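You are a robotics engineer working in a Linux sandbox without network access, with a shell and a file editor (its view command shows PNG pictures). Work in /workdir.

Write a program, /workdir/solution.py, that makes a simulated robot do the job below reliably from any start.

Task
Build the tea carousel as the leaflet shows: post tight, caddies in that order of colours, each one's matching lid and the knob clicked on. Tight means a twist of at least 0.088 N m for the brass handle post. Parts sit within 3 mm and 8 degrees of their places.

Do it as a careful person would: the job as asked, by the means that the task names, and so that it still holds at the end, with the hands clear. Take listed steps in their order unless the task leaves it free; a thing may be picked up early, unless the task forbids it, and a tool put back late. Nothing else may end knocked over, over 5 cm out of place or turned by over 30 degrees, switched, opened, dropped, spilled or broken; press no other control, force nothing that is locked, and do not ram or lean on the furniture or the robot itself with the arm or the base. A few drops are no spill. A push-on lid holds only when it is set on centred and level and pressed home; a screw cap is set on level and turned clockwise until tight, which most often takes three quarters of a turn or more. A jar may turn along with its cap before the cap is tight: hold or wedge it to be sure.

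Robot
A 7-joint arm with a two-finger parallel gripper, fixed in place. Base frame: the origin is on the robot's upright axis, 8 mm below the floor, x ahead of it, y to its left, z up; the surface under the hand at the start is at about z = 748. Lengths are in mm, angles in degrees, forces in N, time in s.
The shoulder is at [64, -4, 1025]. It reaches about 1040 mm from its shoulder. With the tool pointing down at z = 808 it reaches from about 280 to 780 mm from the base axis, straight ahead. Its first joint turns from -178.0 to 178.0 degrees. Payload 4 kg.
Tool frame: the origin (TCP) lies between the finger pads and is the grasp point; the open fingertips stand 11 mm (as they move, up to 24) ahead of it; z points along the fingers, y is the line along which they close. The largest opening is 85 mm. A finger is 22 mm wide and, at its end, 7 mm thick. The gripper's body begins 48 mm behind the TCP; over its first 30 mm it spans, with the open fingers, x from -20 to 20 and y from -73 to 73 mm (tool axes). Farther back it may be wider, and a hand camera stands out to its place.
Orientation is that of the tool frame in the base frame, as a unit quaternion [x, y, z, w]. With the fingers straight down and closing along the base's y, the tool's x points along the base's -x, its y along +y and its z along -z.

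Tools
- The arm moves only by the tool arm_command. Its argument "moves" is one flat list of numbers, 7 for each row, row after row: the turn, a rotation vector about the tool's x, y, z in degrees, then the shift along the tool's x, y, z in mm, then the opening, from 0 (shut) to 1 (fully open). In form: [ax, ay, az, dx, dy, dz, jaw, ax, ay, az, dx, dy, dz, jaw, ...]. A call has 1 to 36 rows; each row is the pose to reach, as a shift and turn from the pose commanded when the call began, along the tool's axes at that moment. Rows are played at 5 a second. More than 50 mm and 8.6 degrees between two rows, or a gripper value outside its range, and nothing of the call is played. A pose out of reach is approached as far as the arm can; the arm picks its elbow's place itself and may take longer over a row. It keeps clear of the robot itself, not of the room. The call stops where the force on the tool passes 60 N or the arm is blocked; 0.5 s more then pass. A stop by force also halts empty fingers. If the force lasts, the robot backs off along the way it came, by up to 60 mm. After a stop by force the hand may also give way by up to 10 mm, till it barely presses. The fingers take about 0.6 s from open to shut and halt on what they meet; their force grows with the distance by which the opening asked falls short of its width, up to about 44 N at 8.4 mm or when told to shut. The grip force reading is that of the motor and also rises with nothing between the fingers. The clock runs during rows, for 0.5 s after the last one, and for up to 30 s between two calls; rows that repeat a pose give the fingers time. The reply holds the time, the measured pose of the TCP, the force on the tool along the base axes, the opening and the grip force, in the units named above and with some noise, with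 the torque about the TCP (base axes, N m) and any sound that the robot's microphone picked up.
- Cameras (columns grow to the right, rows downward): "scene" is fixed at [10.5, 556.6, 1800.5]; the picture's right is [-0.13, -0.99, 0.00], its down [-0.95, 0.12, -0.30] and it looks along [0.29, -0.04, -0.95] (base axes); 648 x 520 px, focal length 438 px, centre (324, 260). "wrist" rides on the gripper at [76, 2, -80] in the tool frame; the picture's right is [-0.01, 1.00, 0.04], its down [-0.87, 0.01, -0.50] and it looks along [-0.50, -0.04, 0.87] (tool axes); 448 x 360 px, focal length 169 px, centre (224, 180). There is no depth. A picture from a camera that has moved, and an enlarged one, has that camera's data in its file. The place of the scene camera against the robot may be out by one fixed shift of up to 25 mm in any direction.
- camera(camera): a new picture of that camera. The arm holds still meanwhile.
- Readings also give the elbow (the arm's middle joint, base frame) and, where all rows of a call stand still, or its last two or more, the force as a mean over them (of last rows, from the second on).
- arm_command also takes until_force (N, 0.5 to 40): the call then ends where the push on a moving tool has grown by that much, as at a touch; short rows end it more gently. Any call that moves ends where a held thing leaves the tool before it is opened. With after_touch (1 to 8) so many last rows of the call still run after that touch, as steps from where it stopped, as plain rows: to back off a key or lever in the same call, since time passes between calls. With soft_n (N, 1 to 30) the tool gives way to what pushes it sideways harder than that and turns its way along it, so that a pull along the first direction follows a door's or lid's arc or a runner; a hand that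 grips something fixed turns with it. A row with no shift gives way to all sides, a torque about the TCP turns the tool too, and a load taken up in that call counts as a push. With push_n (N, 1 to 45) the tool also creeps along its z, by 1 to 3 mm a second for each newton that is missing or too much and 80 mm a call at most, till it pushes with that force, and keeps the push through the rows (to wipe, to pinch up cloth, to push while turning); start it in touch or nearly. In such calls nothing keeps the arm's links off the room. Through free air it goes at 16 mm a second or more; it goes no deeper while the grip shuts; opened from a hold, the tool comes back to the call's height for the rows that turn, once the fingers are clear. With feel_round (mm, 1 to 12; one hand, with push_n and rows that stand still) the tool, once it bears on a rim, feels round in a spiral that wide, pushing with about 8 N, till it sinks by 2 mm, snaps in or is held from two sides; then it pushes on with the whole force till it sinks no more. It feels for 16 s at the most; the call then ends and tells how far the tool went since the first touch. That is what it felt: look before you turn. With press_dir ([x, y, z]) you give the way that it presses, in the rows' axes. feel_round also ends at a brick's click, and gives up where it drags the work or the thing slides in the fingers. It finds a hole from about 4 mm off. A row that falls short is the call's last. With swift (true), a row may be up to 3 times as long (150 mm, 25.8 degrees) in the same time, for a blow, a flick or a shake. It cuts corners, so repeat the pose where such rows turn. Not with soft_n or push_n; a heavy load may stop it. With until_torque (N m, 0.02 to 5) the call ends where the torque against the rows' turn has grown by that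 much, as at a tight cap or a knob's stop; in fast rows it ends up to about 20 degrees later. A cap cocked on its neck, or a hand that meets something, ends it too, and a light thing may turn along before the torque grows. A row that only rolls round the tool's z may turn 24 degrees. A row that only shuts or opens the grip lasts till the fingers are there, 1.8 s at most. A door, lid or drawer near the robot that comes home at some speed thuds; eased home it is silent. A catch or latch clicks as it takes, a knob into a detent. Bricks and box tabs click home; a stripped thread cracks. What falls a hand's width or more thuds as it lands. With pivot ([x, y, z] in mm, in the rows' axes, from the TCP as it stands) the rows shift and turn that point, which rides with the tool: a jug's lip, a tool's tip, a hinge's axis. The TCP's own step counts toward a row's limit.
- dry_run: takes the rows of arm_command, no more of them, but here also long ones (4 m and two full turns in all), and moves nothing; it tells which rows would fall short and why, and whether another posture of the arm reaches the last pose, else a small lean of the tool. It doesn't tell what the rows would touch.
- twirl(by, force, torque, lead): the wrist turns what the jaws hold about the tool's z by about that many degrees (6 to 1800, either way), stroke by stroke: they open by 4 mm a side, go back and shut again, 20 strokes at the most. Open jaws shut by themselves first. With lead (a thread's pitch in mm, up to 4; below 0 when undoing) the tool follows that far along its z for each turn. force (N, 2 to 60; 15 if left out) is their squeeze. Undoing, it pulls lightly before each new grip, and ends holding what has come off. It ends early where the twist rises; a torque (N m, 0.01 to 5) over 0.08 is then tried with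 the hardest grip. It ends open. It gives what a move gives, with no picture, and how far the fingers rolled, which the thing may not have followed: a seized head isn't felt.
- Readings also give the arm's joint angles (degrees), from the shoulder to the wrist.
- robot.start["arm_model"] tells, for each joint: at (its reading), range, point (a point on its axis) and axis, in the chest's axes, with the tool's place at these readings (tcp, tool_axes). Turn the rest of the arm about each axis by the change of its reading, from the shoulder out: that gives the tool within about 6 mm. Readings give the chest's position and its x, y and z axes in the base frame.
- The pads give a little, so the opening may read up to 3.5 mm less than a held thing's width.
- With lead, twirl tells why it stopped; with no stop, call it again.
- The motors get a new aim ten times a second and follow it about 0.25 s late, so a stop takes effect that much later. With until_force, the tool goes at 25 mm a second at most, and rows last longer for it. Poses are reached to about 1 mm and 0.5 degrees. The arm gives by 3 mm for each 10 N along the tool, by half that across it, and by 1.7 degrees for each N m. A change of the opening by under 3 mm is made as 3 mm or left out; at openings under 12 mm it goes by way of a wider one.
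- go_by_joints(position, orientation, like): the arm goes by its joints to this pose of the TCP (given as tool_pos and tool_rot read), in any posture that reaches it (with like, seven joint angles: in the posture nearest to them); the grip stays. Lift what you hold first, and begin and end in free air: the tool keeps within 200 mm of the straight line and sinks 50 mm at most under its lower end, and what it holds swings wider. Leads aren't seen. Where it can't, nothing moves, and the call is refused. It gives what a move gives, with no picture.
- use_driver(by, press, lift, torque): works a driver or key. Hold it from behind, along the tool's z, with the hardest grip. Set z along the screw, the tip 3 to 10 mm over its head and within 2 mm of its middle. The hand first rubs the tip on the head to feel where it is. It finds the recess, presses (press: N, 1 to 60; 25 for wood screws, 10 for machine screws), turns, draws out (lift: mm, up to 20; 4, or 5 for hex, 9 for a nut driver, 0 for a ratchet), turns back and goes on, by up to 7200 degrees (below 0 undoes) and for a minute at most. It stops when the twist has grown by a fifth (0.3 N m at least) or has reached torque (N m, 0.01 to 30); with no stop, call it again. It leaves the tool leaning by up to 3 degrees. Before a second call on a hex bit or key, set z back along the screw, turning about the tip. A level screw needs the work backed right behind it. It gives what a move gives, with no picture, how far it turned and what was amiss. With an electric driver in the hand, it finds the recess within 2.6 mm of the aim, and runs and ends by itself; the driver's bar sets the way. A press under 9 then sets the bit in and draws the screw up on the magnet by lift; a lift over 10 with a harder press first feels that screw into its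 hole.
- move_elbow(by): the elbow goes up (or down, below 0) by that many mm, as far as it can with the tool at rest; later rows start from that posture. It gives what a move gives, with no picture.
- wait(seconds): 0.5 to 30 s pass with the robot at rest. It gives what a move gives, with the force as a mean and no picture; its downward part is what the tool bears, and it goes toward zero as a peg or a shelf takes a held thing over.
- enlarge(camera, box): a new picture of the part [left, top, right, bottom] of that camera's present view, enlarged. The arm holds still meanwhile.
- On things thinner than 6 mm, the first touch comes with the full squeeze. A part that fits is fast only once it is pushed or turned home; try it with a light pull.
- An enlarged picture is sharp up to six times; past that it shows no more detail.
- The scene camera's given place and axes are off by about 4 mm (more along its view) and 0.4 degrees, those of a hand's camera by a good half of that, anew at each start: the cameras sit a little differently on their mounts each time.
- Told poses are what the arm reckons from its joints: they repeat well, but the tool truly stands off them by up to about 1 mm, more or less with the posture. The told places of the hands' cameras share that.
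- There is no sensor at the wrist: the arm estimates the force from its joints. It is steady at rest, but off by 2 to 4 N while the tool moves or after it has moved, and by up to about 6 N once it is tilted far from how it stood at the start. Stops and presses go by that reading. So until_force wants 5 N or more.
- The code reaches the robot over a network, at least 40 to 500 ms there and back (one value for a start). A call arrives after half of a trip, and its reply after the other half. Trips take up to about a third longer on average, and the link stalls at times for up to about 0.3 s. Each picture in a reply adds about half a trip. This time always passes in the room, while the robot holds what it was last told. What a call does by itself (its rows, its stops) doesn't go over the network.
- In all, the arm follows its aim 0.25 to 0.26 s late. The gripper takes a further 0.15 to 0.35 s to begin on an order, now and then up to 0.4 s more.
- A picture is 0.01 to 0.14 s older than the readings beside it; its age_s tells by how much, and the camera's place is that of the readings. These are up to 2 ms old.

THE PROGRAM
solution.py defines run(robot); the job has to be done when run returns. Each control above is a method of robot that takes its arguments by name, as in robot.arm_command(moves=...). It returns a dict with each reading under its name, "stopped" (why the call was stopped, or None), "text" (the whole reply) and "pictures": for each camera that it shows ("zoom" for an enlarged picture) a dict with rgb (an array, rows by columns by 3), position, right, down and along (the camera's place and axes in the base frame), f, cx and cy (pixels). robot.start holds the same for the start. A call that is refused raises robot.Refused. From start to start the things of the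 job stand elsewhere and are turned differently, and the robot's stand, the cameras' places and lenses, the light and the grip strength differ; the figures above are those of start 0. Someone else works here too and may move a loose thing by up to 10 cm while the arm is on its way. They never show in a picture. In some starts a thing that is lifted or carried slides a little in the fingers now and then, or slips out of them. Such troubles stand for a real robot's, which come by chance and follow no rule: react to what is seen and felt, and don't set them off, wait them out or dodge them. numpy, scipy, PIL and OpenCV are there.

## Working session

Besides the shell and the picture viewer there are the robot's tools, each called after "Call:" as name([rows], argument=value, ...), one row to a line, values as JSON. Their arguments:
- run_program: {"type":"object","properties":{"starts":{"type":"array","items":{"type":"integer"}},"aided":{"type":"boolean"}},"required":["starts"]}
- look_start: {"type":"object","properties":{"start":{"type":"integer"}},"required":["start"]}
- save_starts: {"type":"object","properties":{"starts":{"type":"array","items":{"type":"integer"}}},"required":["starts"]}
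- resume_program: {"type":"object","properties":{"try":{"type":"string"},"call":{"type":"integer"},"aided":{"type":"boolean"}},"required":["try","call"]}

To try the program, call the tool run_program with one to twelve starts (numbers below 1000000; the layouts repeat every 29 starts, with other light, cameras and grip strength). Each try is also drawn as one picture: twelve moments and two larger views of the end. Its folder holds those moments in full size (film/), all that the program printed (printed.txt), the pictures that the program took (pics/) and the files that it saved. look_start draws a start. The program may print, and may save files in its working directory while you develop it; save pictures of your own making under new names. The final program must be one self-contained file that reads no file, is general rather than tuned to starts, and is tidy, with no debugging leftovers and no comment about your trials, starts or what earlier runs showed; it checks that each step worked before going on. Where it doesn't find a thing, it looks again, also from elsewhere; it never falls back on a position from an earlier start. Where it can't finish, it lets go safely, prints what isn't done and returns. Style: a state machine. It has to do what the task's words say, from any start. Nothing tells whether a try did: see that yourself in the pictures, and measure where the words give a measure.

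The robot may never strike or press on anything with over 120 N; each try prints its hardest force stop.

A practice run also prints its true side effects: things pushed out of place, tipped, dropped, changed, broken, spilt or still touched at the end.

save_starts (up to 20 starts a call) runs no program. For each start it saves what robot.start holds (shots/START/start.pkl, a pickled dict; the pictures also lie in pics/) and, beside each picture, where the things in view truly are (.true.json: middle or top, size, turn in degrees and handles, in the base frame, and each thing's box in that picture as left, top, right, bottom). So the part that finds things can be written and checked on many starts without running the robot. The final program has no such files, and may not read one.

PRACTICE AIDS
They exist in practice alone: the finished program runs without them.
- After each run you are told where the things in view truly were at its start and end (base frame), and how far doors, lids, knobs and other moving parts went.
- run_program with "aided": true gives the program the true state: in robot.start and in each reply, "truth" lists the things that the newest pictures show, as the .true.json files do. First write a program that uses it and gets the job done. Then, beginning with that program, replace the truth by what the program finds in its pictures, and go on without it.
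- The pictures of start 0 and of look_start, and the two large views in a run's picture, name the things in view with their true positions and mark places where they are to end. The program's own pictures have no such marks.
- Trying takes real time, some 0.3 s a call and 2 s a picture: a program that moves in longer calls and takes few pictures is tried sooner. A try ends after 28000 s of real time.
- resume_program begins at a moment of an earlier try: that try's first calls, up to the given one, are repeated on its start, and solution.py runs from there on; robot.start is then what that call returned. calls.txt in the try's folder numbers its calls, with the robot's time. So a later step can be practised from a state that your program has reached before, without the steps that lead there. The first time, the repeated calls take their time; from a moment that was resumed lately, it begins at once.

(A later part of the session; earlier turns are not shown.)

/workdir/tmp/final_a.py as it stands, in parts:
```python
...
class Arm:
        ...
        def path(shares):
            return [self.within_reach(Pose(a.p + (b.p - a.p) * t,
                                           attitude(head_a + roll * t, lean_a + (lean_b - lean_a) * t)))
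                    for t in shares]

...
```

```bash
cd /workdir && cat src/b_arm.py src/h_plan.py
```

```text
# ---------------------------------------------------------------- the arm

FULL_OPENING = 85.0
ROW_SHIFT, ROW_TURN, MOST_ROWS = 45.0, 8.0, 36


class Arm:
    """Moves of the tool in the base frame, and a reckoning of what the arm can reach."""

    def __init__(self, robot):
        self.robot = robot
        self.clicked = False
        self.note(robot.start)
        self.jaw = min(self.width, FULL_OPENING)
        model = robot.start["arm_model"]
        points = np.array(model["point"]) + robot.start["chest position"]
        tcp = np.array(model["tcp"]) + robot.start["chest position"]
        self.shoulder = np.array([points[0][0], points[0][1], points[1][2]])
        self.upper = length(points[3] - points[1])
        self.fore = length(points[5] - points[3])
        self.hand = length(tcp - points[5])

    def note(self, reading):
        self.reading = reading
        self.pose = Pose(np.array(reading["tool_pos"], float), Rotation.from_quat(reading["tool_rot"]).as_matrix())
        self.width = float(reading["gripper_width"])
        self.force = np.array(reading.get("mean force", reading["force"]), float)
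        self.twist = float(reading["moment"][2])
        self.roll = float(reading["joint angles"][6])
        sounds = " ".join(line for line in reading.get("text", "").splitlines() if line.startswith("heard"))
        self.clicked |= "snap" in sounds or "click" in sounds

    def call(self, control, **arguments):
        self.note(getattr(self.robot, control)(**arguments))
        return self.reading["stopped"]

    def bearing(self, point):
        return azimuth(point - self.shoulder)

    def wrist(self, pose):
        return pose.p - pose.R[:, 2] * self.hand

    def within_reach(self, pose):
        """The pose, drawn in toward the shoulder as far as the arm's length demands."""
        to_wrist = self.wrist(pose) - self.shoulder
        most = np.sqrt(max((self.upper + self.fore - 3.0) ** 2 - to_wrist[2] ** 2, 1.0))
        return pose.shifted(-unit(flat(to_wrist)) * max(0.0, length(flat(to_wrist)) - most))

    def joints(self, pose):
        """Rough joint angles for this pose with the elbow up, or None where it is too far."""
        to_wrist = self.wrist(pose) - self.shoulder
        span = length(to_wrist)
        if not abs(self.upper - self.fore) < span < self.upper + self.fore:
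            return None
        out = unit(flat(to_wrist))
        side = np.array([-out[1], out[0], 0.0])
        at_shoulder = np.arccos((self.upper ** 2 + span ** 2 - self.fore ** 2) / (2 * self.upper * span))
        at_elbow = np.arccos((span ** 2 - self.upper ** 2 - self.fore ** 2) / (2 * self.upper * self.fore))
        pitch = np.arccos(to_wrist[2] / span) - at_shoulder
        forearm = out * np.sin(pitch + at_elbow) + UP * np.cos(pitch + at_elbow)
        under = out * np.cos(pitch + at_elbow) - UP * np.sin(pitch + at_elbow)
        x, y, z = pose.R.T
        twist = np.arctan2(z @ side, z @ under)
        hinge = side * np.cos(twist) - under * np.sin(twist)
        bend = np.arccos(np.clip(z @ forearm, -1, 1))
        roll = np.arctan2(x @ hinge, -y @ hinge)
        return np.degrees([np.arctan2(out[1], out[0]), pitch, 0.0, at_elbow, -twist, bend, roll])

    def strain(self, pose):
        """0 for an easy pose, more near the arm's limits, infinite beyond them."""
        q = self.joints(pose)
        if q is None or not (13 < q[3] < 138 and 12 < q[5] < 112 and abs(q[4]) < 140 and abs(q[6]) < 153):
            return np.inf
        return (max(0, 8 - q[1]) / 8 + max(0, 35 - q[3]) / 15 + max(0, 30 - q[5]) / 15 + max(0, q[5] - 100) / 15
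                + max(0, abs(q[4]) - 90) / 40 + max(0, abs(q[6]) - 125) / 25)

    def between(self, a, b, shift=ROW_SHIFT, spin=ROW_TURN):
        """Poses from a (left out) to b on a straight line, never rolling through the wrist's stop."""
        (head_a, lean_a), (head_b, lean_b) = heading_and_lean(a.R), heading_and_lean(b.R)
        roll = wrap(head_b - head_a)

        def path(shares):
            return [self.within_reach(Pose(a.p + (b.p - a.p) * t,
                                           attitude(head_a + roll * t, lean_a + (lean_b - lean_a) * t)))
                    for t in shares]

        wrist = np.unwrap([q[6] for q in map(self.joints, path(np.linspace(0, 1, 13))) if q is not None], period=360)
        if len(wrist) and abs(wrist[-1]) > 180:
            roll -= 360 * np.sign(wrist[-1])
        tipped = length(lean_b - lean_a)
        rows = max(length(b.p - a.p) / shift, (np.hypot(roll, tipped) + 0.4 * min(abs(roll), tipped)) / spin)
        steps = [0.3] if rows <= 0.3 else [0.3, 0.3] if rows <= 0.6 else [0.4, *[1.0] * int(np.ceil(rows - 0.8)), 0.4]
        return path(np.cumsum(steps) / np.sum(steps))

    def move(self, *goals, shift=ROW_SHIFT, spin=ROW_TURN, opening=None, **options):
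        """Goes through these poses and takes the new opening past the first; gives the reason of a stop, or None."""
        steps, last = [], self.pose
        for goal in goals:
            steps += [(pose, self.jaw) for pose in self.between(last, goal, shift, spin)]
            last, self.jaw = goal, self.jaw if opening is None else min(opening, FULL_OPENING)
        steps += [(last, self.jaw)] * 2
        for first in range(0, len(steps) - 1, MOST_ROWS - 1):
            moves = [float(v) for pose, jaw in steps[first:first + MOST_ROWS]
                     for v in (*turn_vector(self.pose.R.T @ pose.R), *self.pose.inward(pose.p), jaw / FULL_OPENING)]
            stopped = self.call("arm_command", moves=moves, **options)
            if stopped:
                return stopped
        return None

    def go(self, *goals, tolerance=4.0, **options):
        """A move through free air, which has to arrive."""
        stopped = self.move(*goals, **options)
        if not stopped and not self.is_at(goals[-1], 1.5):
            stopped = self.move(goals[-1])
        if stopped or not self.is_at(goals[-1], tolerance):
            raise Setback(stopped or "the arm fell short of its aim")

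    def is_at(self, pose, tolerance):
        return max(length(pose.p - self.pose.p), length(turn_vector(self.pose.R.T @ pose.R))) < tolerance

    def stay(self, count=2, **options):
        return self.call("arm_command", moves=[0, 0, 0, 0, 0, 0, self.jaw / FULL_OPENING] * count, **options)

    def set_jaw(self, opening):
        self.jaw = float(np.clip(opening, 0, FULL_OPENING))
        return self.stay(3)

    def roll_by(self, angle, advance=0.0, step=22.0):
        """Rolls about the tool's own axis, clockwise as seen from the wrist, and goes along it meanwhile."""
        count = int(abs(angle) / step) + 1
        moves = [float(v) for t in np.arange(1, count + 1) / count
                 for v in (0, 0, angle * t, 0, 0, advance * t, self.jaw / FULL_OPENING)]
        return self.call("arm_command", moves=moves)


# ---------------------------------------------------------------- planning

@dataclass(frozen=True)
class Hold:
    """Where the pads take a part: at this height and diameter, so far behind their tips, on this stretch of it."""
    height: float
    diameter: float
    depth: float
    stretch: tuple


HOLDS = {"foot": [Hold(55, 10.6, 17, (20, 72))],
         "bearing": [Hold(4, 52, 4, (0, 8))],
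         "turntable": [Hold(32, 30, 11, (8, 44)), Hold(35, 30, 8, (8, 44))],
         "post": [Hold(52, 20, 17, (20, 70)), Hold(48, 20, 8, (20, 70)), Hold(36, 20, 8, (20, 70))],
         "knob": [Hold(20, 34, 10, (16, 25))],
         "caddy": [Hold(40, 44, 10, (0, 50)), Hold(45, 44, 6, (0, 50)), Hold(30, 44, 12, (0, 50))],
         "lid": [Hold(7, 46, 6, (0, 13.5))]}
HOLDS["tin"] = HOLDS["caddy"]
RELEASE_PLAY = 6.0
MOST_LEAN = 56.0
TALLEST = 60.0  # of the loose parts
CLEARANCE = 14.0


@dataclass
class Grip:
    """A pose of the tool on a part, with the width between the pads and the opening to come with."""
    tool: Pose
    width: float
    family: tuple = ()  # grips of one family differ only by a turn about the part's axis
    opening: float = FULL_OPENING

    @property
    def way_out(self):
        """Straight up, as far as the pads allow."""
        closing = self.tool.R[:, 1]
        return unit(UP - closing * closing[2])

    def tips(self):
        y, z = self.width / 2 + 7, fingertip(self.width)
        return self.tool.outward([(11 * a, y * b, z) for a in (-1, 1) for b in (-1, 1)])


def lean_of(tool):
    return angle_between(tool.R[:, 2], -UP)


def lying_axes(part):
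    """How a lying part is easiest to stand up: nearly across x, the way from the robot."""
    return [turn(compass(way + 90.0) * (95 if part.kind == "post" else 90)) @ UP for way in (115, -115)]


def side_grips(part):
    """The ways to hold the part across its axis, each with a cost for how little of it the pads get."""
    first, second = across(part.axis)
    frame = Pose(part.pose.p, np.column_stack([first, second, part.axis]))
    standing = abs(part.axis[2]) > 0.7
    upward = part.axis * np.sign(part.axis[2]) if standing else first
    underside = np.min(part.hull() @ upward)
    for hold, pitch, roll in product(HOLDS[part.kind], np.arange(-180, 180, 7.5), range(0, 360, 15)):
        R = frame.R @ turn(UP * roll) @ turn([0, pitch, 0]) @ np.diag([1.0, -1.0, -1.0])
        if -R[2, 2] < np.cos(np.radians(MOST_LEAN)) or abs(R[2, 1]) > 0.42:
            continue
        width, site = hold.diameter * part.size, part.on_axis(hold.height)
        toward_low_corner = np.clip(20 * R[:, 0] @ upward, -5, 5) * (standing and part.height < 20)
        grip = Grip(Pose(site + R @ [toward_low_corner, 0, hold.depth - fingertip(width)], R), width)
        floor = underside if standing else site @ upward - width / 2 + 1.0
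        sunk = max(0.0, floor + 1.3 - np.min(grip.tips() @ upward))
        grip.tool = grip.tool.shifted(grip.way_out * sunk / (grip.way_out @ upward))
        grip.family = hold, pitch, round(sunk)
        heights = np.arange(*hold.stretch, 0.25)[:, None] * part.size
        x, _, z = grip.tool.inward(part.pose.p + heights * part.axis).T
        contact = np.sum((np.abs(x) < 10) & (z < fingertip(width)) & (z > fingertip(width) - 36)) * 0.25 * part.size
        if contact > 2.4:
            yield 10 / contact + 3 * abs(R[2, 1]) + 3 * abs(R[:, 0] @ upward) * standing, grip


def end_grips(part):
    """The ways to hold a lying part from end to end, for when it has rolled against something."""
    if abs(part.axis[2]) < 0.25 and part.height < FULL_OPENING - 15:
        for way, lean in product((1, -1), np.arange(-52.5, 53, 7.5)):
            y, z = part.axis * way, turn(part.axis * lean) @ -across(part.axis)[0]
            tool = Pose(part.middle + z * (2 - fingertip(part.height)), np.column_stack([np.cross(y, z), y, z]))
            yield 5.0, Grip(tool, part.height, ("ends", way))


class Planner:
    """Chooses poses of the tool that the arm reaches with ease and that leave the hand room."""

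    def __init__(self, arm, eye, bench):
        self.arm, self.eye, self.bench = arm, eye, bench

    def effort(self, tool, rise=50.0):
        return max(self.arm.strain(tool), self.arm.strain(tool.raised(rise))) + (lean_of(tool) / 40) ** 2

    def landing(self, part, grip, goals, most_lean=MOST_LEAN):
        """The cost, and the goal and pose of the tool, at which the part in this grip is best let go."""
        def tip_height(goal, tool):
            return replace(grip, tool=tool).tips()[:, 2].min() - goal.lowest

        def surcharge(way):
            lowest_tool = way[1].raised(max(0, 6 - tip_height(*way)))
            return self.bench.crowding(lowest_tool, grip.width + RELEASE_PLAY, [part.name]) + 4 * self.hidden(*way)

        in_part = part.pose.inverse() @ grip.tool
        in_part = in_part.turned(-UP * azimuth(in_part.R[:, 1]), 0)
        options = []
        for (rank, goal), roll in product(enumerate(goals), range(0, 360, 15)):
            tool = goal.pose @ in_part.turned(UP * roll, 0)
            drop = max(0.0, -2.5 - tip_height(goal, tool))
            if lean_of(tool) < most_lean and abs(tool.R[2, 1]) < 0.2 and drop < 5:
                options.append((self.effort(tool) + 0.1 * rank + 3 * drop, (goal, tool)))
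        return cheapest(options, surcharge)

    def hidden(self, part, tool):
        """The share of a part that taller ones hide from the wrist camera while the tool hovers over this pose."""
        hull, eye = part.hull()[::7], self.eye.place(tool.raised(30)).p
        taller = [other for other in self.bench.around(part) if other.top[2] > part.top[2] + 20]
        return sum(other.hides(hull, eye).mean() for other in taller)

    def transfer(self, part, goals, most_lean=MOST_LEAN, failed=()):
        """The cost and the grip with which the part best gets to one of these goals; failed grips are shunned."""
        floor, aside = min(part.lowest, self.bench.level), self.bench.out_from_under(part)
        landings = {}

        def doubt(grip):
            """Whether a grip is like one that failed, or might set a finger on the edge of the board."""
            tips, closing = grip.tips(), grip.tool.R[:, 1]
            alike = sum(abs(closing @ old.tool.R[:, 1]) ** 6 for old in failed if length(grip.tool.p - old.tool.p) < 25)
            if tips[:, 2].min() > self.bench.level - BOARD_THICKNESS / 2:
                return 3 * alike
            return 3 * alike + np.ptp(self.bench.inside_board([part.middle + closing, part.middle - closing]))

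        def surcharge(grip):
            if grip.family not in landings:
                landings[grip.family] = self.landing(part, grip, goals, most_lean)[0]
            if landings[grip.family] == np.inf:
                return np.inf
            crowding, grip.opening = min((self.bench.crowding(grip.tool, grip.width + play), grip.width + play)
                                         for play in (13.0, 7.0))
            if aside.any():
                crowding += self.bench.crowding(grip.tool.shifted(aside), grip.width, [part.name])
            return crowding + landings[grip.family]

        return cheapest([(cost + self.effort(grip.tool) + doubt(grip), grip)
                         for cost, grip in (*side_grips(part), *end_grips(part))
                         if grip.tips()[:, 2].min() > floor + 0.5], surcharge)

    def fingertip_on(self, point, name):
        """A pose that sets the shut fingertips on this point of the named part."""
        bearing, options = self.arm.bearing(point), []
        for heading, lean in product(range(-135, 136, 15), (0, 6, 12, 22, 32)):
            R = attitude(bearing + heading, np.cross(compass(bearing), UP) * lean)
            tips = Grip(Pose(np.zeros(3), R), 0.0).tips()
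            tool = Pose(point - tips[tips[:, 2] < tips[:, 2].min() + 0.2].mean(0), R)
            rolled = length(turn_vector(self.arm.pose.R.T @ R))
            options.append((self.effort(tool, 20.0) + lean / 8 + rolled / 300, tool))
        return cheapest(options, lambda tool: self.bench.crowding(tool, 0.0, [name]))[1]

    def drag(self, part, site):
        """Poses in which the shut fingertips, pressing lightly on a part, slide it into more room near site."""
        hull = part.hull()
        top = flat(part.middle) + UP * (hull[:, 2].max() - 3)

        def crampedness(way):
            room = sum(self.bench.gaps(hull + way * far, [part.name]).min() for far in (5, 20, 40))
            return 0.2 * length(flat(part.middle + way * 40 - site)) - room

        for way in sorted(compass(np.arange(0.0, 360.0, 30.0)), key=crampedness)[:3]:
            tool = self.fingertip_on(top + way * 0.8 * part.radius * (part.height < part.radius), part.name)
            if tool:
                return [tool, tool.shifted(way * 40)]
        return None

    def stroke(self, table, angle):
        """Poses in which the shut fingers, set low between two rings, take the turntable along by this angle."""
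        centre, way, options = table.pose.p, UP * np.sign(angle), []
        notches = azimuth(table.pose.R[:, 0]) + np.arange(30.0, 360.0, 60.0)
        for notch, heading, lean in product(notches, range(0, 360, 30), (0, 20, 28)):
            out = compass(notch)
            R = attitude(notch + heading, np.cross(UP, out) * lean)
            tips = Grip(Pose(np.zeros(3), R), 0.0).tips()
            start = Pose(table.on_axis(11) + out * (77 * table.size - np.min(tips @ out)) - UP * tips[:, 2].min(), R)
            slack = next((gone for gone in range(20)
                          if table.distance(centre + (start.p + tips - centre) @ turn(way * gone).T).min() < 0.5), 20)
            arc = [start.turned(way * gone, centre) for gone in (0, *np.linspace(slack, slack + abs(angle), 8))]
            options.append((max(self.effort(pose, 70.0) for pose in arc) + 0.3 * (heading % 180 > 0), arc))
        return cheapest(options, lambda arc: sum(self.bench.crowding(pose, 0.0, [table.name]) for pose in arc[:2])
                        + max(self.bench.crowding(pose, 0.0, self.bench.mounted) for pose in arc))[1]

    def viewpoint(self, part, shunned=()):
        """A pose from which the wrist camera has a slanting view of the part, unlike the shunned directions."""
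        bearing, hull, around = self.arm.bearing(part.middle), part.hull()[::5], self.bench.around(part)
        options = []
        for heading, lean, further in product(range(-135, 136, 15), (0, 12, 24, 36), (0, 60)):
            R = attitude(bearing + heading, np.cross(compass(bearing), UP) * lean)
            sight = R @ self.eye.told.R[:, 2]
            tool = Pose(part.middle - R @ self.eye.told.p - sight * (165 + 1.3 * part.extent + further), R)
            tool = tool.shifted(sight * max(0.0, self.bench.level + 105 - tool.p[2]) / sight[2])
            rolled = abs(heading - wrap(heading_and_lean(self.arm.pose.R)[0] - self.arm.bearing(self.arm.pose.p)))
            options.append((self.effort(tool, 20.0) + ((angle_between(sight, -UP) - 33) / 15) ** 2 + rolled / 250
                            + further / 100 + sum(2.0 * (angle_between(sight, way) < 35) for way in shunned), tool))

        def surcharge(tool):
            hidden = 1 - self.eye.foresee(tool, FULL_OPENING).shows(hull, around).mean()
            return 4 * self.bench.crowding(tool, FULL_OPENING) + 4 * hidden

        return cheapest(options, surcharge)[1]

    def route(self, goal, points, loaded):
        """Poses that lead to goal up, across and down, so that these points of the tool frame stay clear.

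        They pass over any loose part, wherever it may have been moved; a load is carried no higher than it has to be.
        """
        arm, bench, way = self.arm, self.bench, [self.arm.pose]
        tallest = max([16.0] + [np.ptp(part.hull()[:, 2]) for part in bench.loose()]) if loaded else TALLEST

        def is_clear(pose):
            cloud = pose.outward(points)
            gaps = [cloud[:, 2].min() - bench.level - min(tallest, TALLEST), bench.gaps(cloud).min()]
            return min(*gaps, bench.clutter.distance(cloud).min() if bench.clutter else np.inf) > CLEARANCE

        for z in np.arange(min(arm.pose.p[2], goal.p[2]), max(bench.level + 340, goal.p[2] + 1), 7.0):
            a, b = (arm.within_reach(pose.at_height(max(z, pose.p[2]))) for pose in (way[-1], goal))
            level = [a, *arm.between(a, b.at_height(a.p[2]), 22.0, 12.0)] if loaded else []
            level = list(takewhile(lambda pose: is_clear(pose) and arm.strain(pose) < np.inf, level))
            if len(level) > 4:
                way += [a, level[-2]]
                a = way[-1]
            for stations in (self.direct_way(a, b), *(self.ways_round(a, b) if loaded else ())):
                path = [a] + [pose for leg in zip(stations, stations[1:]) for pose in arm.between(*leg, 22.0, 12.0)]
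                if all(map(is_clear, path)):
                    return [*way[1:], *stations, goal]
        raise Setback("there is no clear way for the hand")

    def direct_way(self, a, b):
        """From a to b, by way of an upright pose where the wrist could not follow the straight line."""
        line = self.arm.between(a, b)
        if not any(self.arm.strain(pose) == np.inf and self.arm.joints(pose)[3] > 20 for pose in line):
            return [a, b]
        halfway = line[len(line) // 2]
        return [a, self.arm.within_reach(Pose(halfway.p, attitude(heading_and_lean(halfway.R)[0]))), b]

    def ways_round(self, a, b):
        """From a to b with a bend to one side or the other, where the arm can follow that."""
        for side in (55, -55):
            bend = b.shifted(turn(UP * side) @ flat(a.p - b.p) * 0.6)
            if max(map(self.arm.strain, self.arm.between(a, bend) + self.arm.between(bend, b))) < 2:
                yield [a, bend, b]
```

```bash
cd /workdir && cat > tmp/pm.py <<'E'
import sys,glob,os
from PIL import Image, ImageDraw
run=sys.argv[1]; a,b=int(sys.argv[2]),int(sys.argv[3]); cols=int(sys.argv[4]) if len(sys.argv)>4 else 6
import json
fs=[]
for n in range(a,b+1):
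    f=f'runs/{run}/pics/{n:03d}_zoom.png'
    if os.path.exists(f):
        j=json.load(open(f[:-4]+'.json'))
        if j['position'][2]<1500: fs.append((n,f))
W=1500//cols; H=int(W*0.8)
m=Image.new('RGB',(W*cols,H*((len(fs)+cols-1)//cols)))
for k,(n,f) in enumerate(fs):
    i=Image.open(f).convert('RGB'); i.thumbnail((W,H),Image.LANCZOS); ImageDraw.Draw(i).text((3,3),str(n),fill=(255,255,0))
    m.paste(i,((k%cols)*W,(k//cols)*H))
m.save('tmp/a.png'); print(len(fs),m.size)
E
cat runs/038_start17/pics/999_zoom.json; python3 tmp/pm.py 038_start17 1140 1272 6
```

```text
{"position": [-247.1, 492.4, 952.9], "right": [0.4209, 0.9066, 0.0312], "down": [0.8171, -0.3937, 0.4211], "along": [0.3941, -0.1518, -0.9065], "f": 525.7, "cx": 211.3, "cy": 186.9, "age_s": 0.099}41 (1500, 1400)
```

View /workdir/tmp/a.png

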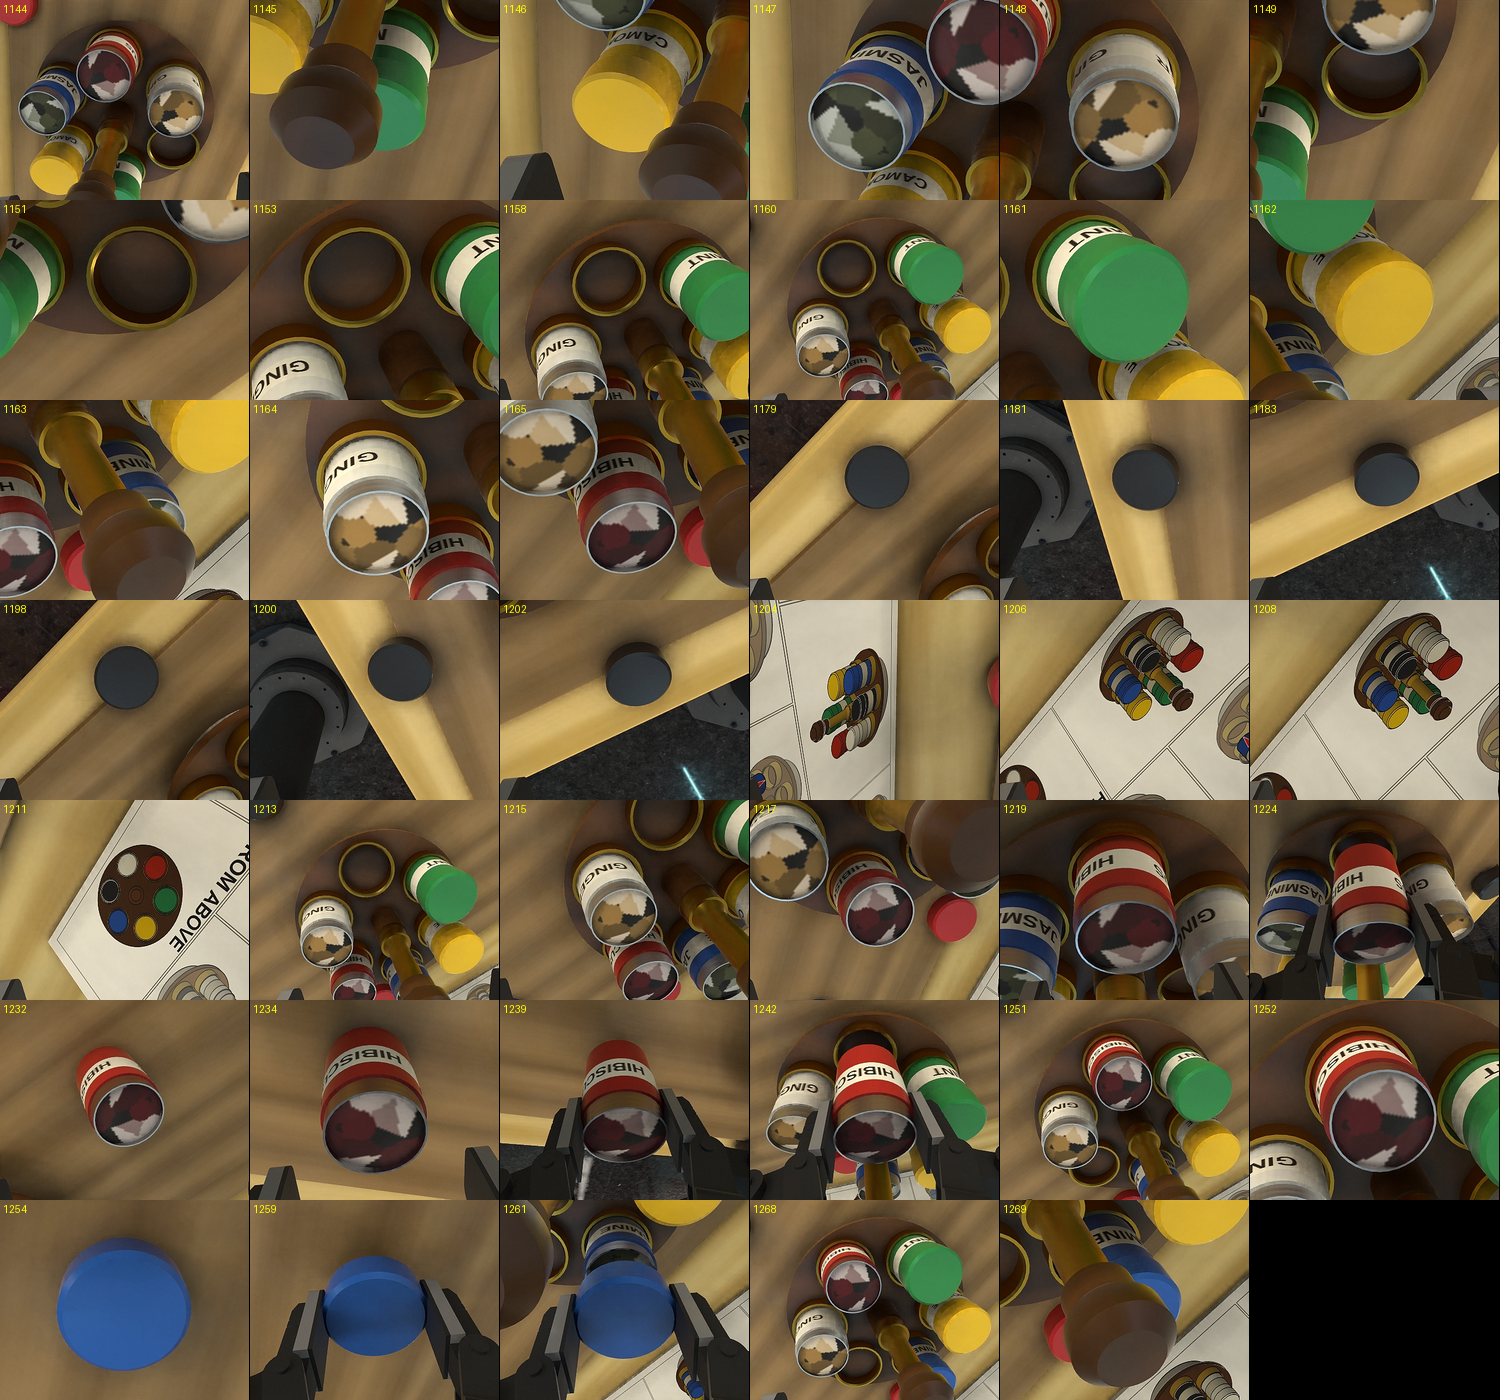

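```bash
cd /workdir && cat src/g_bench.py src/d_view.py
```

```text
# ---------------------------------------------------------------- what is known of the bench

TOLD_LEVEL = 748.0
BOARD_THICKNESS = 9.0


@lru_cache(maxsize=None)
def hand_points(opening):
    """Points spread over the hand's outside, in the tool frame."""
    clouds = []
    for low, high in hand_boxes(opening):
        step = np.clip(np.max(high - low) / 8, 4.5, 12.0)
        points = np.array(list(product(*[np.linspace(a, b, int((b - a) / step) + 2) for a, b in zip(low, high)])))
        points = points[np.any(np.isclose(points, low) | np.isclose(points, high), 1)]
        if high[2] - low[2] > 150:  # the wrist is round
            points[:, :2] *= np.minimum(1, high[0] / (np.hypot(*points[:, :2].T) + 1e-6))[:, None]
        clouds.append(points)
    return np.vstack(clouds)


class Bench:
    """Where things are, as last seen, and how much room they leave."""

    NEAR = 30.0

    def __init__(self):
        self.level = TOLD_LEVEL  # of the board on which the foot stands; measured before anything is touched
        self.parts = {}
        self.kit = ["foot"]  # the names of all parts, in the order of mounting
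        self.mounted = ["foot"]
        self.leaflet = None
        self.clutter = None
        self.board = np.zeros((0, 3))  # places known to lie on the board
        self.blocked = []  # places where something unseen was felt

    def add(self, part):
        self.parts[part.name] = part

    def others(self, *names):
        return [part for name, part in self.parts.items() if name not in names]

    def loose(self):
        return self.others(*self.mounted)

    def beside(self, level):
        """All parts but the mounted ones on which a thing at this level may lie."""
        return [part for part in self.others() if part.name not in self.mounted or part.lowest > level - 5]

    def clashes(self, part):
        """Whether the part cannot be there, for the others that are."""
        fixed = [other for other in self.others() if other.name in self.mounted]
        return (any(overlap(part, other) for other in self.loose())
                or any(other.distance(part.hull()).min() < -3.5 for other in fixed)
                or self.leaflet.distance(part.middle) < min(part.radius, part.height / 2) - 5)

    def missing(self, kind):
        """The colours, with their paints, in which no part of this kind is known."""
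        unknown = set(self.kit) - set(self.parts)
        return {colour: paint for colour, paint in paints_of(kind).items() if f"{colour} {kind}".strip() in unknown}

    def admit(self, new):
        """Notes a part that was found, and shares out the colours anew: each occurs once in each kind."""
        if not self.missing(new.kind) or self.clashes(new):
            return
        old = [part for part in self.loose() if part.kind == new.kind and part.shade]
        paints, colours = paints_of(new.kind), [part.colour for part in old] + list(self.missing(new.kind))
        costs = np.array([[mismatch(part.shade, [paints[colour]]) - mismatch(part.shade, paints.values())
                           for colour in colours] for part in (*old, new)])
        chosen = linear_sum_assignment(costs)
        if costs[chosen].max() < 1.5:
            for part in old:
                del self.parts[part.name]
            for part, index in zip((*old, new), chosen[1]):
                self.add(replace(part, colour=colours[index]))
            self.note_board(new)

    def around(self, part):
        """The parts that may hide some of this one."""
        return [other for other in self.others(part.name)
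                if length(flat(other.middle - part.middle)) < other.extent + part.extent + 70]

    def note_board(self, part):
        if part.tilt < 4 and abs(part.pose.p[2] - self.level) < 0.4 * BOARD_THICKNESS:
            reach = {"foot": 0.9, "turntable": 0.6}.get(part.kind, 0.0) * part.radius
            self.board = np.vstack([self.board, part.pose.p + compass(np.arange(8) * 45.0) * reach])

    def inside_board(self, points):
        """How far these points lie within the stretch that is known to be the board; below 0 outside it."""
        outline = cv2.convexHull(np.float32(self.board[:, :2]))
        return np.array([cv2.pointPolygonTest(outline, (x, y), True) for x, y, _ in points])

    def gaps(self, points, but=()):
        """The least distance of these points from each thing that is near them."""
        gaps = [self.leaflet.distance(points).min() - 2.0] if self.leaflet else []
        for part in self.others(*but):
            offsets = points - part.middle
            near = points[np.einsum("ij,ij->i", offsets, offsets) < (part.extent + self.NEAR) ** 2]
            if len(near):
                gaps.append(part.distance(near).min())
        return np.array([gap for gap in gaps if gap < self.NEAR] + [self.NEAR])

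    def crowding(self, tool, opening, but=()):
        """0 where the hand has much room to come down to this pose, infinite where it would touch something."""
        points = tool.outward(hand_points(round(opening)))
        low = points[points[:, 2] < self.level + 190]
        gaps = self.gaps(np.vstack([points, low[::2] + UP * 12, low[1::2] + UP * 30]), but)
        if gaps.min() < 1.0:
            return np.inf
        if self.clutter and len(low):
            gaps = np.append(gaps, np.clip(self.clutter.distance(low).min(), 2.5, self.NEAR))
        return float(np.sum(6 / gaps - 6 / self.NEAR))

    def out_from_under(self, part):
        """The level shift after which the turntable no longer hangs over the part."""
        table = self.parts["turntable"] if "turntable" in self.mounted else None
        if table is None or part.lowest > table.lowest:
            return np.zeros(3)
        nearest = np.linalg.norm((part.hull() - table.pose.p)[:, :2], axis=1).min()
        return unit(flat(part.middle - table.pose.p)) * max(0.0, table.radius + 3 - nearest)

    def free_spots(self, part, shoulder, site):
        """Places on the board where the part can wait, clear of the carousel's site; the best come first."""
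        places = grid(flat(site) + UP * self.level, 400, 8).reshape(-1, 3)
        places = places[self.inside_board(places) > 6]
        things = [thing for thing in (*self.others(part.name), self.leaflet, self.clutter) if thing]
        room = np.linalg.norm((places - site)[:, :2], axis=1) - SHAPES["turntable"].radius * part.size - 4
        room = reduce(np.minimum, [thing.distance(places + UP * 4) for thing in things], room) - part.extent
        merit = np.minimum(room, 40) - 0.3 * np.maximum(np.linalg.norm((places - shoulder)[:, :2], axis=1) - 660, 0)
        spots = []
        for index in np.argsort(-merit):
            if len(spots) == 6:
                break
            if room[index] > -6 and all(length(flat(places[index] - spot)) > 35 for spot in spots + self.blocked):
                spots.append(places[index])
        return spots


@dataclass
class Joint:
    """How a part sits on the one below it: at this height of that one, after sliding on for this length."""
    base: str
    height: float
    entry: float
    proud: float = 0.0  # how much higher it rests until it is screwed or pressed home


JOINTS = {"bearing": Joint("foot", 18.0, 68.0), "turntable": Joint("foot", 27.0, 59.0),
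          "post": Joint("turntable", 45.5, 13.5, 3.2), "knob": Joint("post", 70.0, 10.0, 1.5),
          "caddy": Joint("turntable", 8.0, 14.0), "lid": Joint("caddy", 50.0, 10.0, 1.5)}
JOINTS["tin"] = JOINTS["caddy"]
RIDERS = ("caddy", "lid", "tin")


def kind_of(name):
    return name.split()[-1]


class Carousel:
    """The leaflet's steps, and the places of the parts that are mounted or next to be."""

    def __init__(self, bench, colours):
        self.bench, self.colours, self.mounted = bench, colours, bench.mounted
        bench.kit = ["foot", "bearing", "turntable", "post", "knob",
                     *(f"{colour} {kind}" for kind in ("caddy", "lid") for colour in colours)]

    @property
    def anchor(self):
        """The part by which the whole is followed in pictures."""
        return self.bench.parts["turntable" if "turntable" in self.mounted else "foot"]

    def base(self, name):
        kind = kind_of(name)
        return self.bench.parts[name.replace("lid", "caddy") if kind == "lid" else JOINTS[kind].base]

    def seat(self, name, base=None):
        """The named part in its place."""
        base, (colour, _, kind) = base or self.base(name), name.rpartition(" ")
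        place = Pose(UP * JOINTS[kind].height * base.size, np.eye(3))
        if kind in ("caddy", "tin"):
            place = place.shifted([RING_CIRCLE * base.size, 0, 0]).turned(-UP * 60 * self.colours.index(colour), 0)
        return Part(kind, base.pose @ place, base.size, colour)

    def follow(self, anchor):
        """Moves all that is mounted, or lies on the turntable, along with the anchor."""
        old, anchor = self.anchor, anchor.at(Pose(anchor.pose.p, turn(swing(anchor.axis, UP)) @ anchor.pose.R))
        for part in self.bench.loose():
            if part.lowest > old.lowest and length(flat(part.middle - old.middle)) < old.radius:
                self.bench.add(part.at(anchor.pose @ old.pose.inverse() @ part.pose))
        self.bench.add(anchor)
        if anchor.kind == "turntable":
            self.bench.add(Part("foot", anchor.pose.raised(-JOINTS["turntable"].height * anchor.size), anchor.size))
        for name in self.mounted[1:]:
            if name != "turntable":
                self.bench.add(self.seat(name))

    def spin(self, angle):
        self.follow(self.anchor.at(self.anchor.pose.turned(UP * angle, self.anchor.pose.p)))

    def riders(self):
        return [self.bench.parts[name] for name in self.mounted if kind_of(name) in RIDERS]

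    def unite(self, colour):
        """Counts a caddy and its lid as one part from now on; gives its name."""
        caddy, lid, tin = (f"{colour} {kind}" for kind in RIDERS)
        for names in (self.bench.kit, self.mounted):
            names[:] = [tin if name == caddy else name for name in names if name != lid]
        del self.bench.parts[caddy], self.bench.parts[lid]
        self.bench.add(self.seat(tin))
        return tin

# ---------------------------------------------------------------- pictures

def sample(image, pixels):
    """The image's values at these (column, row) places."""
    grid = np.asarray(pixels, np.float32).reshape(-1, 2)
    count = len(grid)
    padded = np.zeros((-(-max(count, 1) // 1024) * 1024, 2), np.float32)
    padded[:count] = grid
    values = cv2.remap(image, padded.reshape(-1, 1024, 2), None, cv2.INTER_LINEAR, borderMode=cv2.BORDER_REPLICATE)
    return values.reshape(-1, *image.shape[2:])[:count].reshape(*np.shape(pixels)[:-1], *image.shape[2:])


class View:
    """A picture with its pinhole camera, whose axes are right, down and along."""

    def __init__(self, rgb, pose, focal, centre, white=None):
        self.rgb, self.pose, self.focal, self.centre = np.asarray(rgb, np.float32), pose, focal, np.array(centre)
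        self.blinds = ()
        self.gain = 1.0  # on the quality of fits, to make up for a dull camera
        pixels = self.rgb[::4, ::4].reshape(-1, 3)
        palest = pixels[pixels.min(1) >= np.percentile(pixels.min(1), 92)]
        self.white = np.median(palest, 0) if white is None else white
        self.span = np.array(self.rgb.shape[1::-1])
        log = np.log(cv2.GaussianBlur(self.rgb, (0, 0), 0.7) + 25.0)
        self.tones = cv2.transform(log, np.array([[0.35, 0.45, 0.2], [1.0, -1.0, 0.0], [0.35, 0.35, -0.7]]))
        smooth = cv2.blur(self.tones, (1, 5))[::4]
        rise = np.linalg.norm(smooth[:, 2:] - smooth[:, :-2], axis=2) / 2
        self.grain = max(0.003, 2.8 * float(np.percentile(rise[rise > 0] if rise.any() else rise, 25)))

    @classmethod
    def of(cls, picture, white=None):
        axes = np.column_stack([picture["right"], picture["down"], picture["along"]])
        pose = Pose(np.array(picture["position"], float), Rotation.from_matrix(axes).as_matrix())
        return cls(picture["rgb"], pose, picture["f"], (picture["cx"] - 0.5, picture["cy"] - 0.5), white)

    def project(self, points):
        own = self.pose.inward(points)
        return own[..., :2] / np.maximum(own[..., 2:], 1e-3) * self.focal + self.centre

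    def covers(self, points, border=3):
        pixels = self.project(points)
        return np.all((pixels > border) & (pixels < self.span - 1 - border), -1)

    def shows(self, points, things):
        """Which points are in the picture and not behind these things."""
        seen = self.covers(points)
        for thing in (*things, *self.blinds):
            seen[seen] = ~thing.hides(points[seen], self.pose.p)
        return seen

    def rays(self, pixels):
        level = (np.asarray(pixels, float) - self.centre) / self.focal
        return np.concatenate([level, np.ones_like(level[..., :1])], -1) @ self.pose.R.T

    def ground(self, pixels, z):
        rays = self.rays(pixels)
        return self.pose.p + rays * (z - self.pose.p[2]) / np.minimum(rays[..., 2:], -1e-3)

    def box_round(self, points):
        """The box to enlarge so that it shows these points, six times at the most."""
        pixels = np.clip(self.project(points), 0, self.span)
        low, high = pixels.min(0), pixels.max(0)
        half = self.span / 2 * np.clip(np.max((high - low) / self.span), 1 / 6, 1)
        middle = np.clip((low + high) / 2, half, self.span - half)
        return [float(v) for v in (*(middle - half), *(middle + half))]

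    def pixel_size(self, point):
        return float(self.pose.inward(point)[2] / self.focal)

    def colours(self, points):
        return sample(self.rgb, self.project(points)) / self.white

    def normals(self, points, tangents):
        along = unit(self.project(points + 0.1 * tangents) - self.project(points))
        return np.column_stack([-along[:, 1], along[:, 0]])

    def strokes(self):
        """For each pixel, how clear an edge runs through it (0 to 1), as a vector at twice the angle of its normal."""
        def doubled(tone):
            dx, dy = (cv2.Sobel(tone, cv2.CV_32F, *order, scale=1 / 8) for order in ((1, 0), (0, 1)))
            return np.dstack([dx * dx - dy * dy, 2 * dx * dy])

        strokes = doubled(self.tones[..., 0])
        for channel in (1, 2):
            strokes += doubled(self.tones[..., channel])
        rise = np.sqrt(np.hypot(strokes[..., 0], strokes[..., 1])) + 1e-6
        sharp = np.maximum(rise - cv2.GaussianBlur(rise, (0, 0), 2.0) - 0.3 * self.grain, 0)
        strokes *= (sharp / (sharp + self.grain) / rise ** 2)[..., None]
        return strokes

    def edges_near(self, pixels, normals, reach, most=8):
        """For each pixel, the offsets along its normal of the clearest edges that run its way, and their weights."""
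        offsets = np.arange(-reach - 2, reach + 3.0)
        along = np.column_stack([normals[:, 1], -normals[:, 0]])
        lines = pixels[:, None] + offsets[:, None] * normals[:, None]
        strips = np.array([sample(self.tones, lines + along[:, None] * t) for t in (-2.4, -1.2, 0, 1.2, 2.4)])
        mean = strips.mean(0)
        rise = np.linalg.norm(mean[:, 2:] - mean[:, :-2], axis=2) / 2
        askew = np.linalg.norm(strips[4] - strips[0], axis=2)[:, 2:-2] / 4.8
        left, mid, right = rise[:, :-2], rise[:, 1:-1], rise[:, 2:]
        weight = np.clip((mid - self.grain) / (mid + self.grain), 0, 1) * (mid > left) * (mid >= right)
        weight *= np.clip(1.6 - 2.0 * askew / (mid + 1e-6), 0, 1)
        place = offsets[2:-2] + 0.5 * (left - right) / np.minimum(left - 2 * mid + right, -1e-9) * (weight > 0)
        best = np.argsort(-weight, 1)[:, :most]
        return np.take_along_axis(place, best, 1), np.take_along_axis(weight, best, 1)


class Trace:
    """A part's expected edges in a view, with the picture's edges near them."""

    def __init__(self, part, view, others, reach, pivot):
        self.view = view
        self.pixel = view.pixel_size(part.middle)
        self.spacing = max(part.extent / 22, 3 * self.pixel)
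        self.points, tangents = part.outline(view, others, self.spacing)
        if len(self.points) < 12:
            raise Setback(f"the {part.name} is out of sight")
        self.pixels, self.normals = view.project(self.points), view.normals(self.points, tangents)
        self.offsets, self.weights = view.edges_near(self.pixels, self.normals, int(reach / self.pixel) + 3)
        by_shift = np.column_stack([np.sum((view.project(self.points + 0.01 * e) - self.pixels) * self.normals, 1)
                                    for e in np.eye(3)]) / 0.01
        self.slopes = np.hstack([by_shift, np.radians(np.cross(self.points - pivot, by_shift))])

    def agreement(self, changes, blur):
        """For changes of pose (shift, turn), how well each picture edge lies on its expected edge."""
        misses = self.offsets - (changes @ self.slopes.T)[..., None]
        return self.weights * np.maximum(0, 1 - (misses / (2.2 * max(0.7, blur / self.pixel))) ** 2) ** 2

    def pairs(self, change, blur):
        """The offset and weight of the best picture edge for each expected edge."""
        agreement = self.agreement(change, blur)
        best = np.arange(len(agreement)), agreement.argmax(1)
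        return self.offsets[best], agreement[best]


def fit(part, views, shift, lean, spin=0.0, others=()):
    """The part moved so that its edges lie on those of the views.

    shift (one value or three), lean and spin tell how unsure its pose is beforehand.
    """
    spread = np.maximum([*np.broadcast_to(shift, 3), lean, lean, spin if part.tilt < 40 else lean], 1e-4)
    chance = np.random.default_rng(0)
    moved = np.zeros(6)
    doubt = float(spread[:3].max() + np.radians(spread[3:].max()) * part.extent * 0.7)
    for share in (1.0, 0.4, 0.12, 0.0):
        traces = [Trace(part, view, others, 2.2 * share * doubt + 0.5, part.middle) for view in views]
        change, blur = np.zeros(6), 0.25 * share * doubt
        if share * doubt > 0.3:
            cloud = chance.normal(size=(300, 6)) * spread * max(share, 0.3)
            cloud[0] = 0
            for _ in range(5):
                merit = np.mean([t.agreement(cloud, blur).max(2).mean(1) for t in traces], 0)
                merit -= 0.002 * np.sum(((cloud + moved) / spread) ** 2, 1)
                elite = cloud[np.argsort(-merit)[:24]]
                mixes = chance.normal(size=(200, len(elite))) / np.sqrt(len(elite))
                cloud = np.vstack([elite, elite[chance.integers(8, size=200)] + 0.7 * mixes @ (elite - elite.mean(0))])
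                blur *= 0.75
            change = cloud[0]
        for _ in range(6):
            matrix, pull = np.diag(4 / spread ** 2), -4 * moved / spread ** 2
            for trace in traces:
                offsets, weights = trace.pairs(change, blur)
                matrix = matrix + trace.slopes.T @ (trace.slopes * weights[:, None])
                pull = pull + trace.slopes.T @ (offsets * weights)
            change, blur = np.linalg.solve(matrix, pull), blur * 0.8
        moved += change
        part = part.at(part.pose.turned(change[3:], part.middle).shifted(change[:3]))
        part.quality = float(np.mean([t.pairs(change, 0.15)[1].mean() * t.view.gain for t in traces]))
        part.outline_seen = sum(len(t.points) * t.spacing for t in traces)
    return part


def stitch(whole, tiles, times):
    """One large picture from enlarged tiles, each brought to the exposure of the whole picture."""
    rough = cv2.resize(np.asarray(whole["rgb"], np.float32), None, fx=times, fy=times)
    large = dict(whole, rgb=rough.copy(), f=whole["f"] * times, cx=whole["cx"] * times, cy=whole["cy"] * times)
    for tile in tiles:
        k = large["f"] / tile["f"]
        onto = np.array([[k, 0, large["cx"] - 0.5 - k * (tile["cx"] - 0.5)],
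                         [0, k, large["cy"] - 0.5 - k * (tile["cy"] - 0.5)]])
        rgb, span = np.asarray(tile["rgb"], np.float32), rough.shape[1::-1]
        inside = cv2.warpAffine(np.ones(rgb.shape[:2], np.uint8), onto, span, flags=cv2.INTER_NEAREST) > 0
        fine = cv2.warpAffine(rgb, onto, span, borderMode=cv2.BORDER_REPLICATE)[inside]
        for channel in range(3):
            ranked = [np.sort(values[::7, channel]) + 1 for values in (fine, rough[inside])]
            fine[:, channel] *= np.average(ranked[1] / ranked[0], weights=ranked[0] ** 2 * (ranked[0] < 240) + 1e-6)
        large["rgb"][inside] = fine
    return large
```

```bash
cd /workdir && ls runs/038_start17/pics | sed 's/_.*//' | sort -n | tail -1; python3 - <<'E'
from PIL import Image
import glob
fs=sorted(glob.glob('runs/038_start17/film/*.png'))
ims=[Image.open(f).convert('RGB') for f in fs]
print(ims[0].size)
sel=[0,4,7,8,9,10]
m=Image.new('RGB',(1500,760))
for k,i in enumerate(sel):
    im=ims[i]; w,h=im.size
    m.paste(im.crop((int(w*.25),int(h*.3),int(w*.85),int(h*.85))).resize((500,380),Image.LANCZOS),((k%3)*500,(k//3)*380))
m.save('tmp/a.png')
E
```

```text
1290
(640, 400)
```

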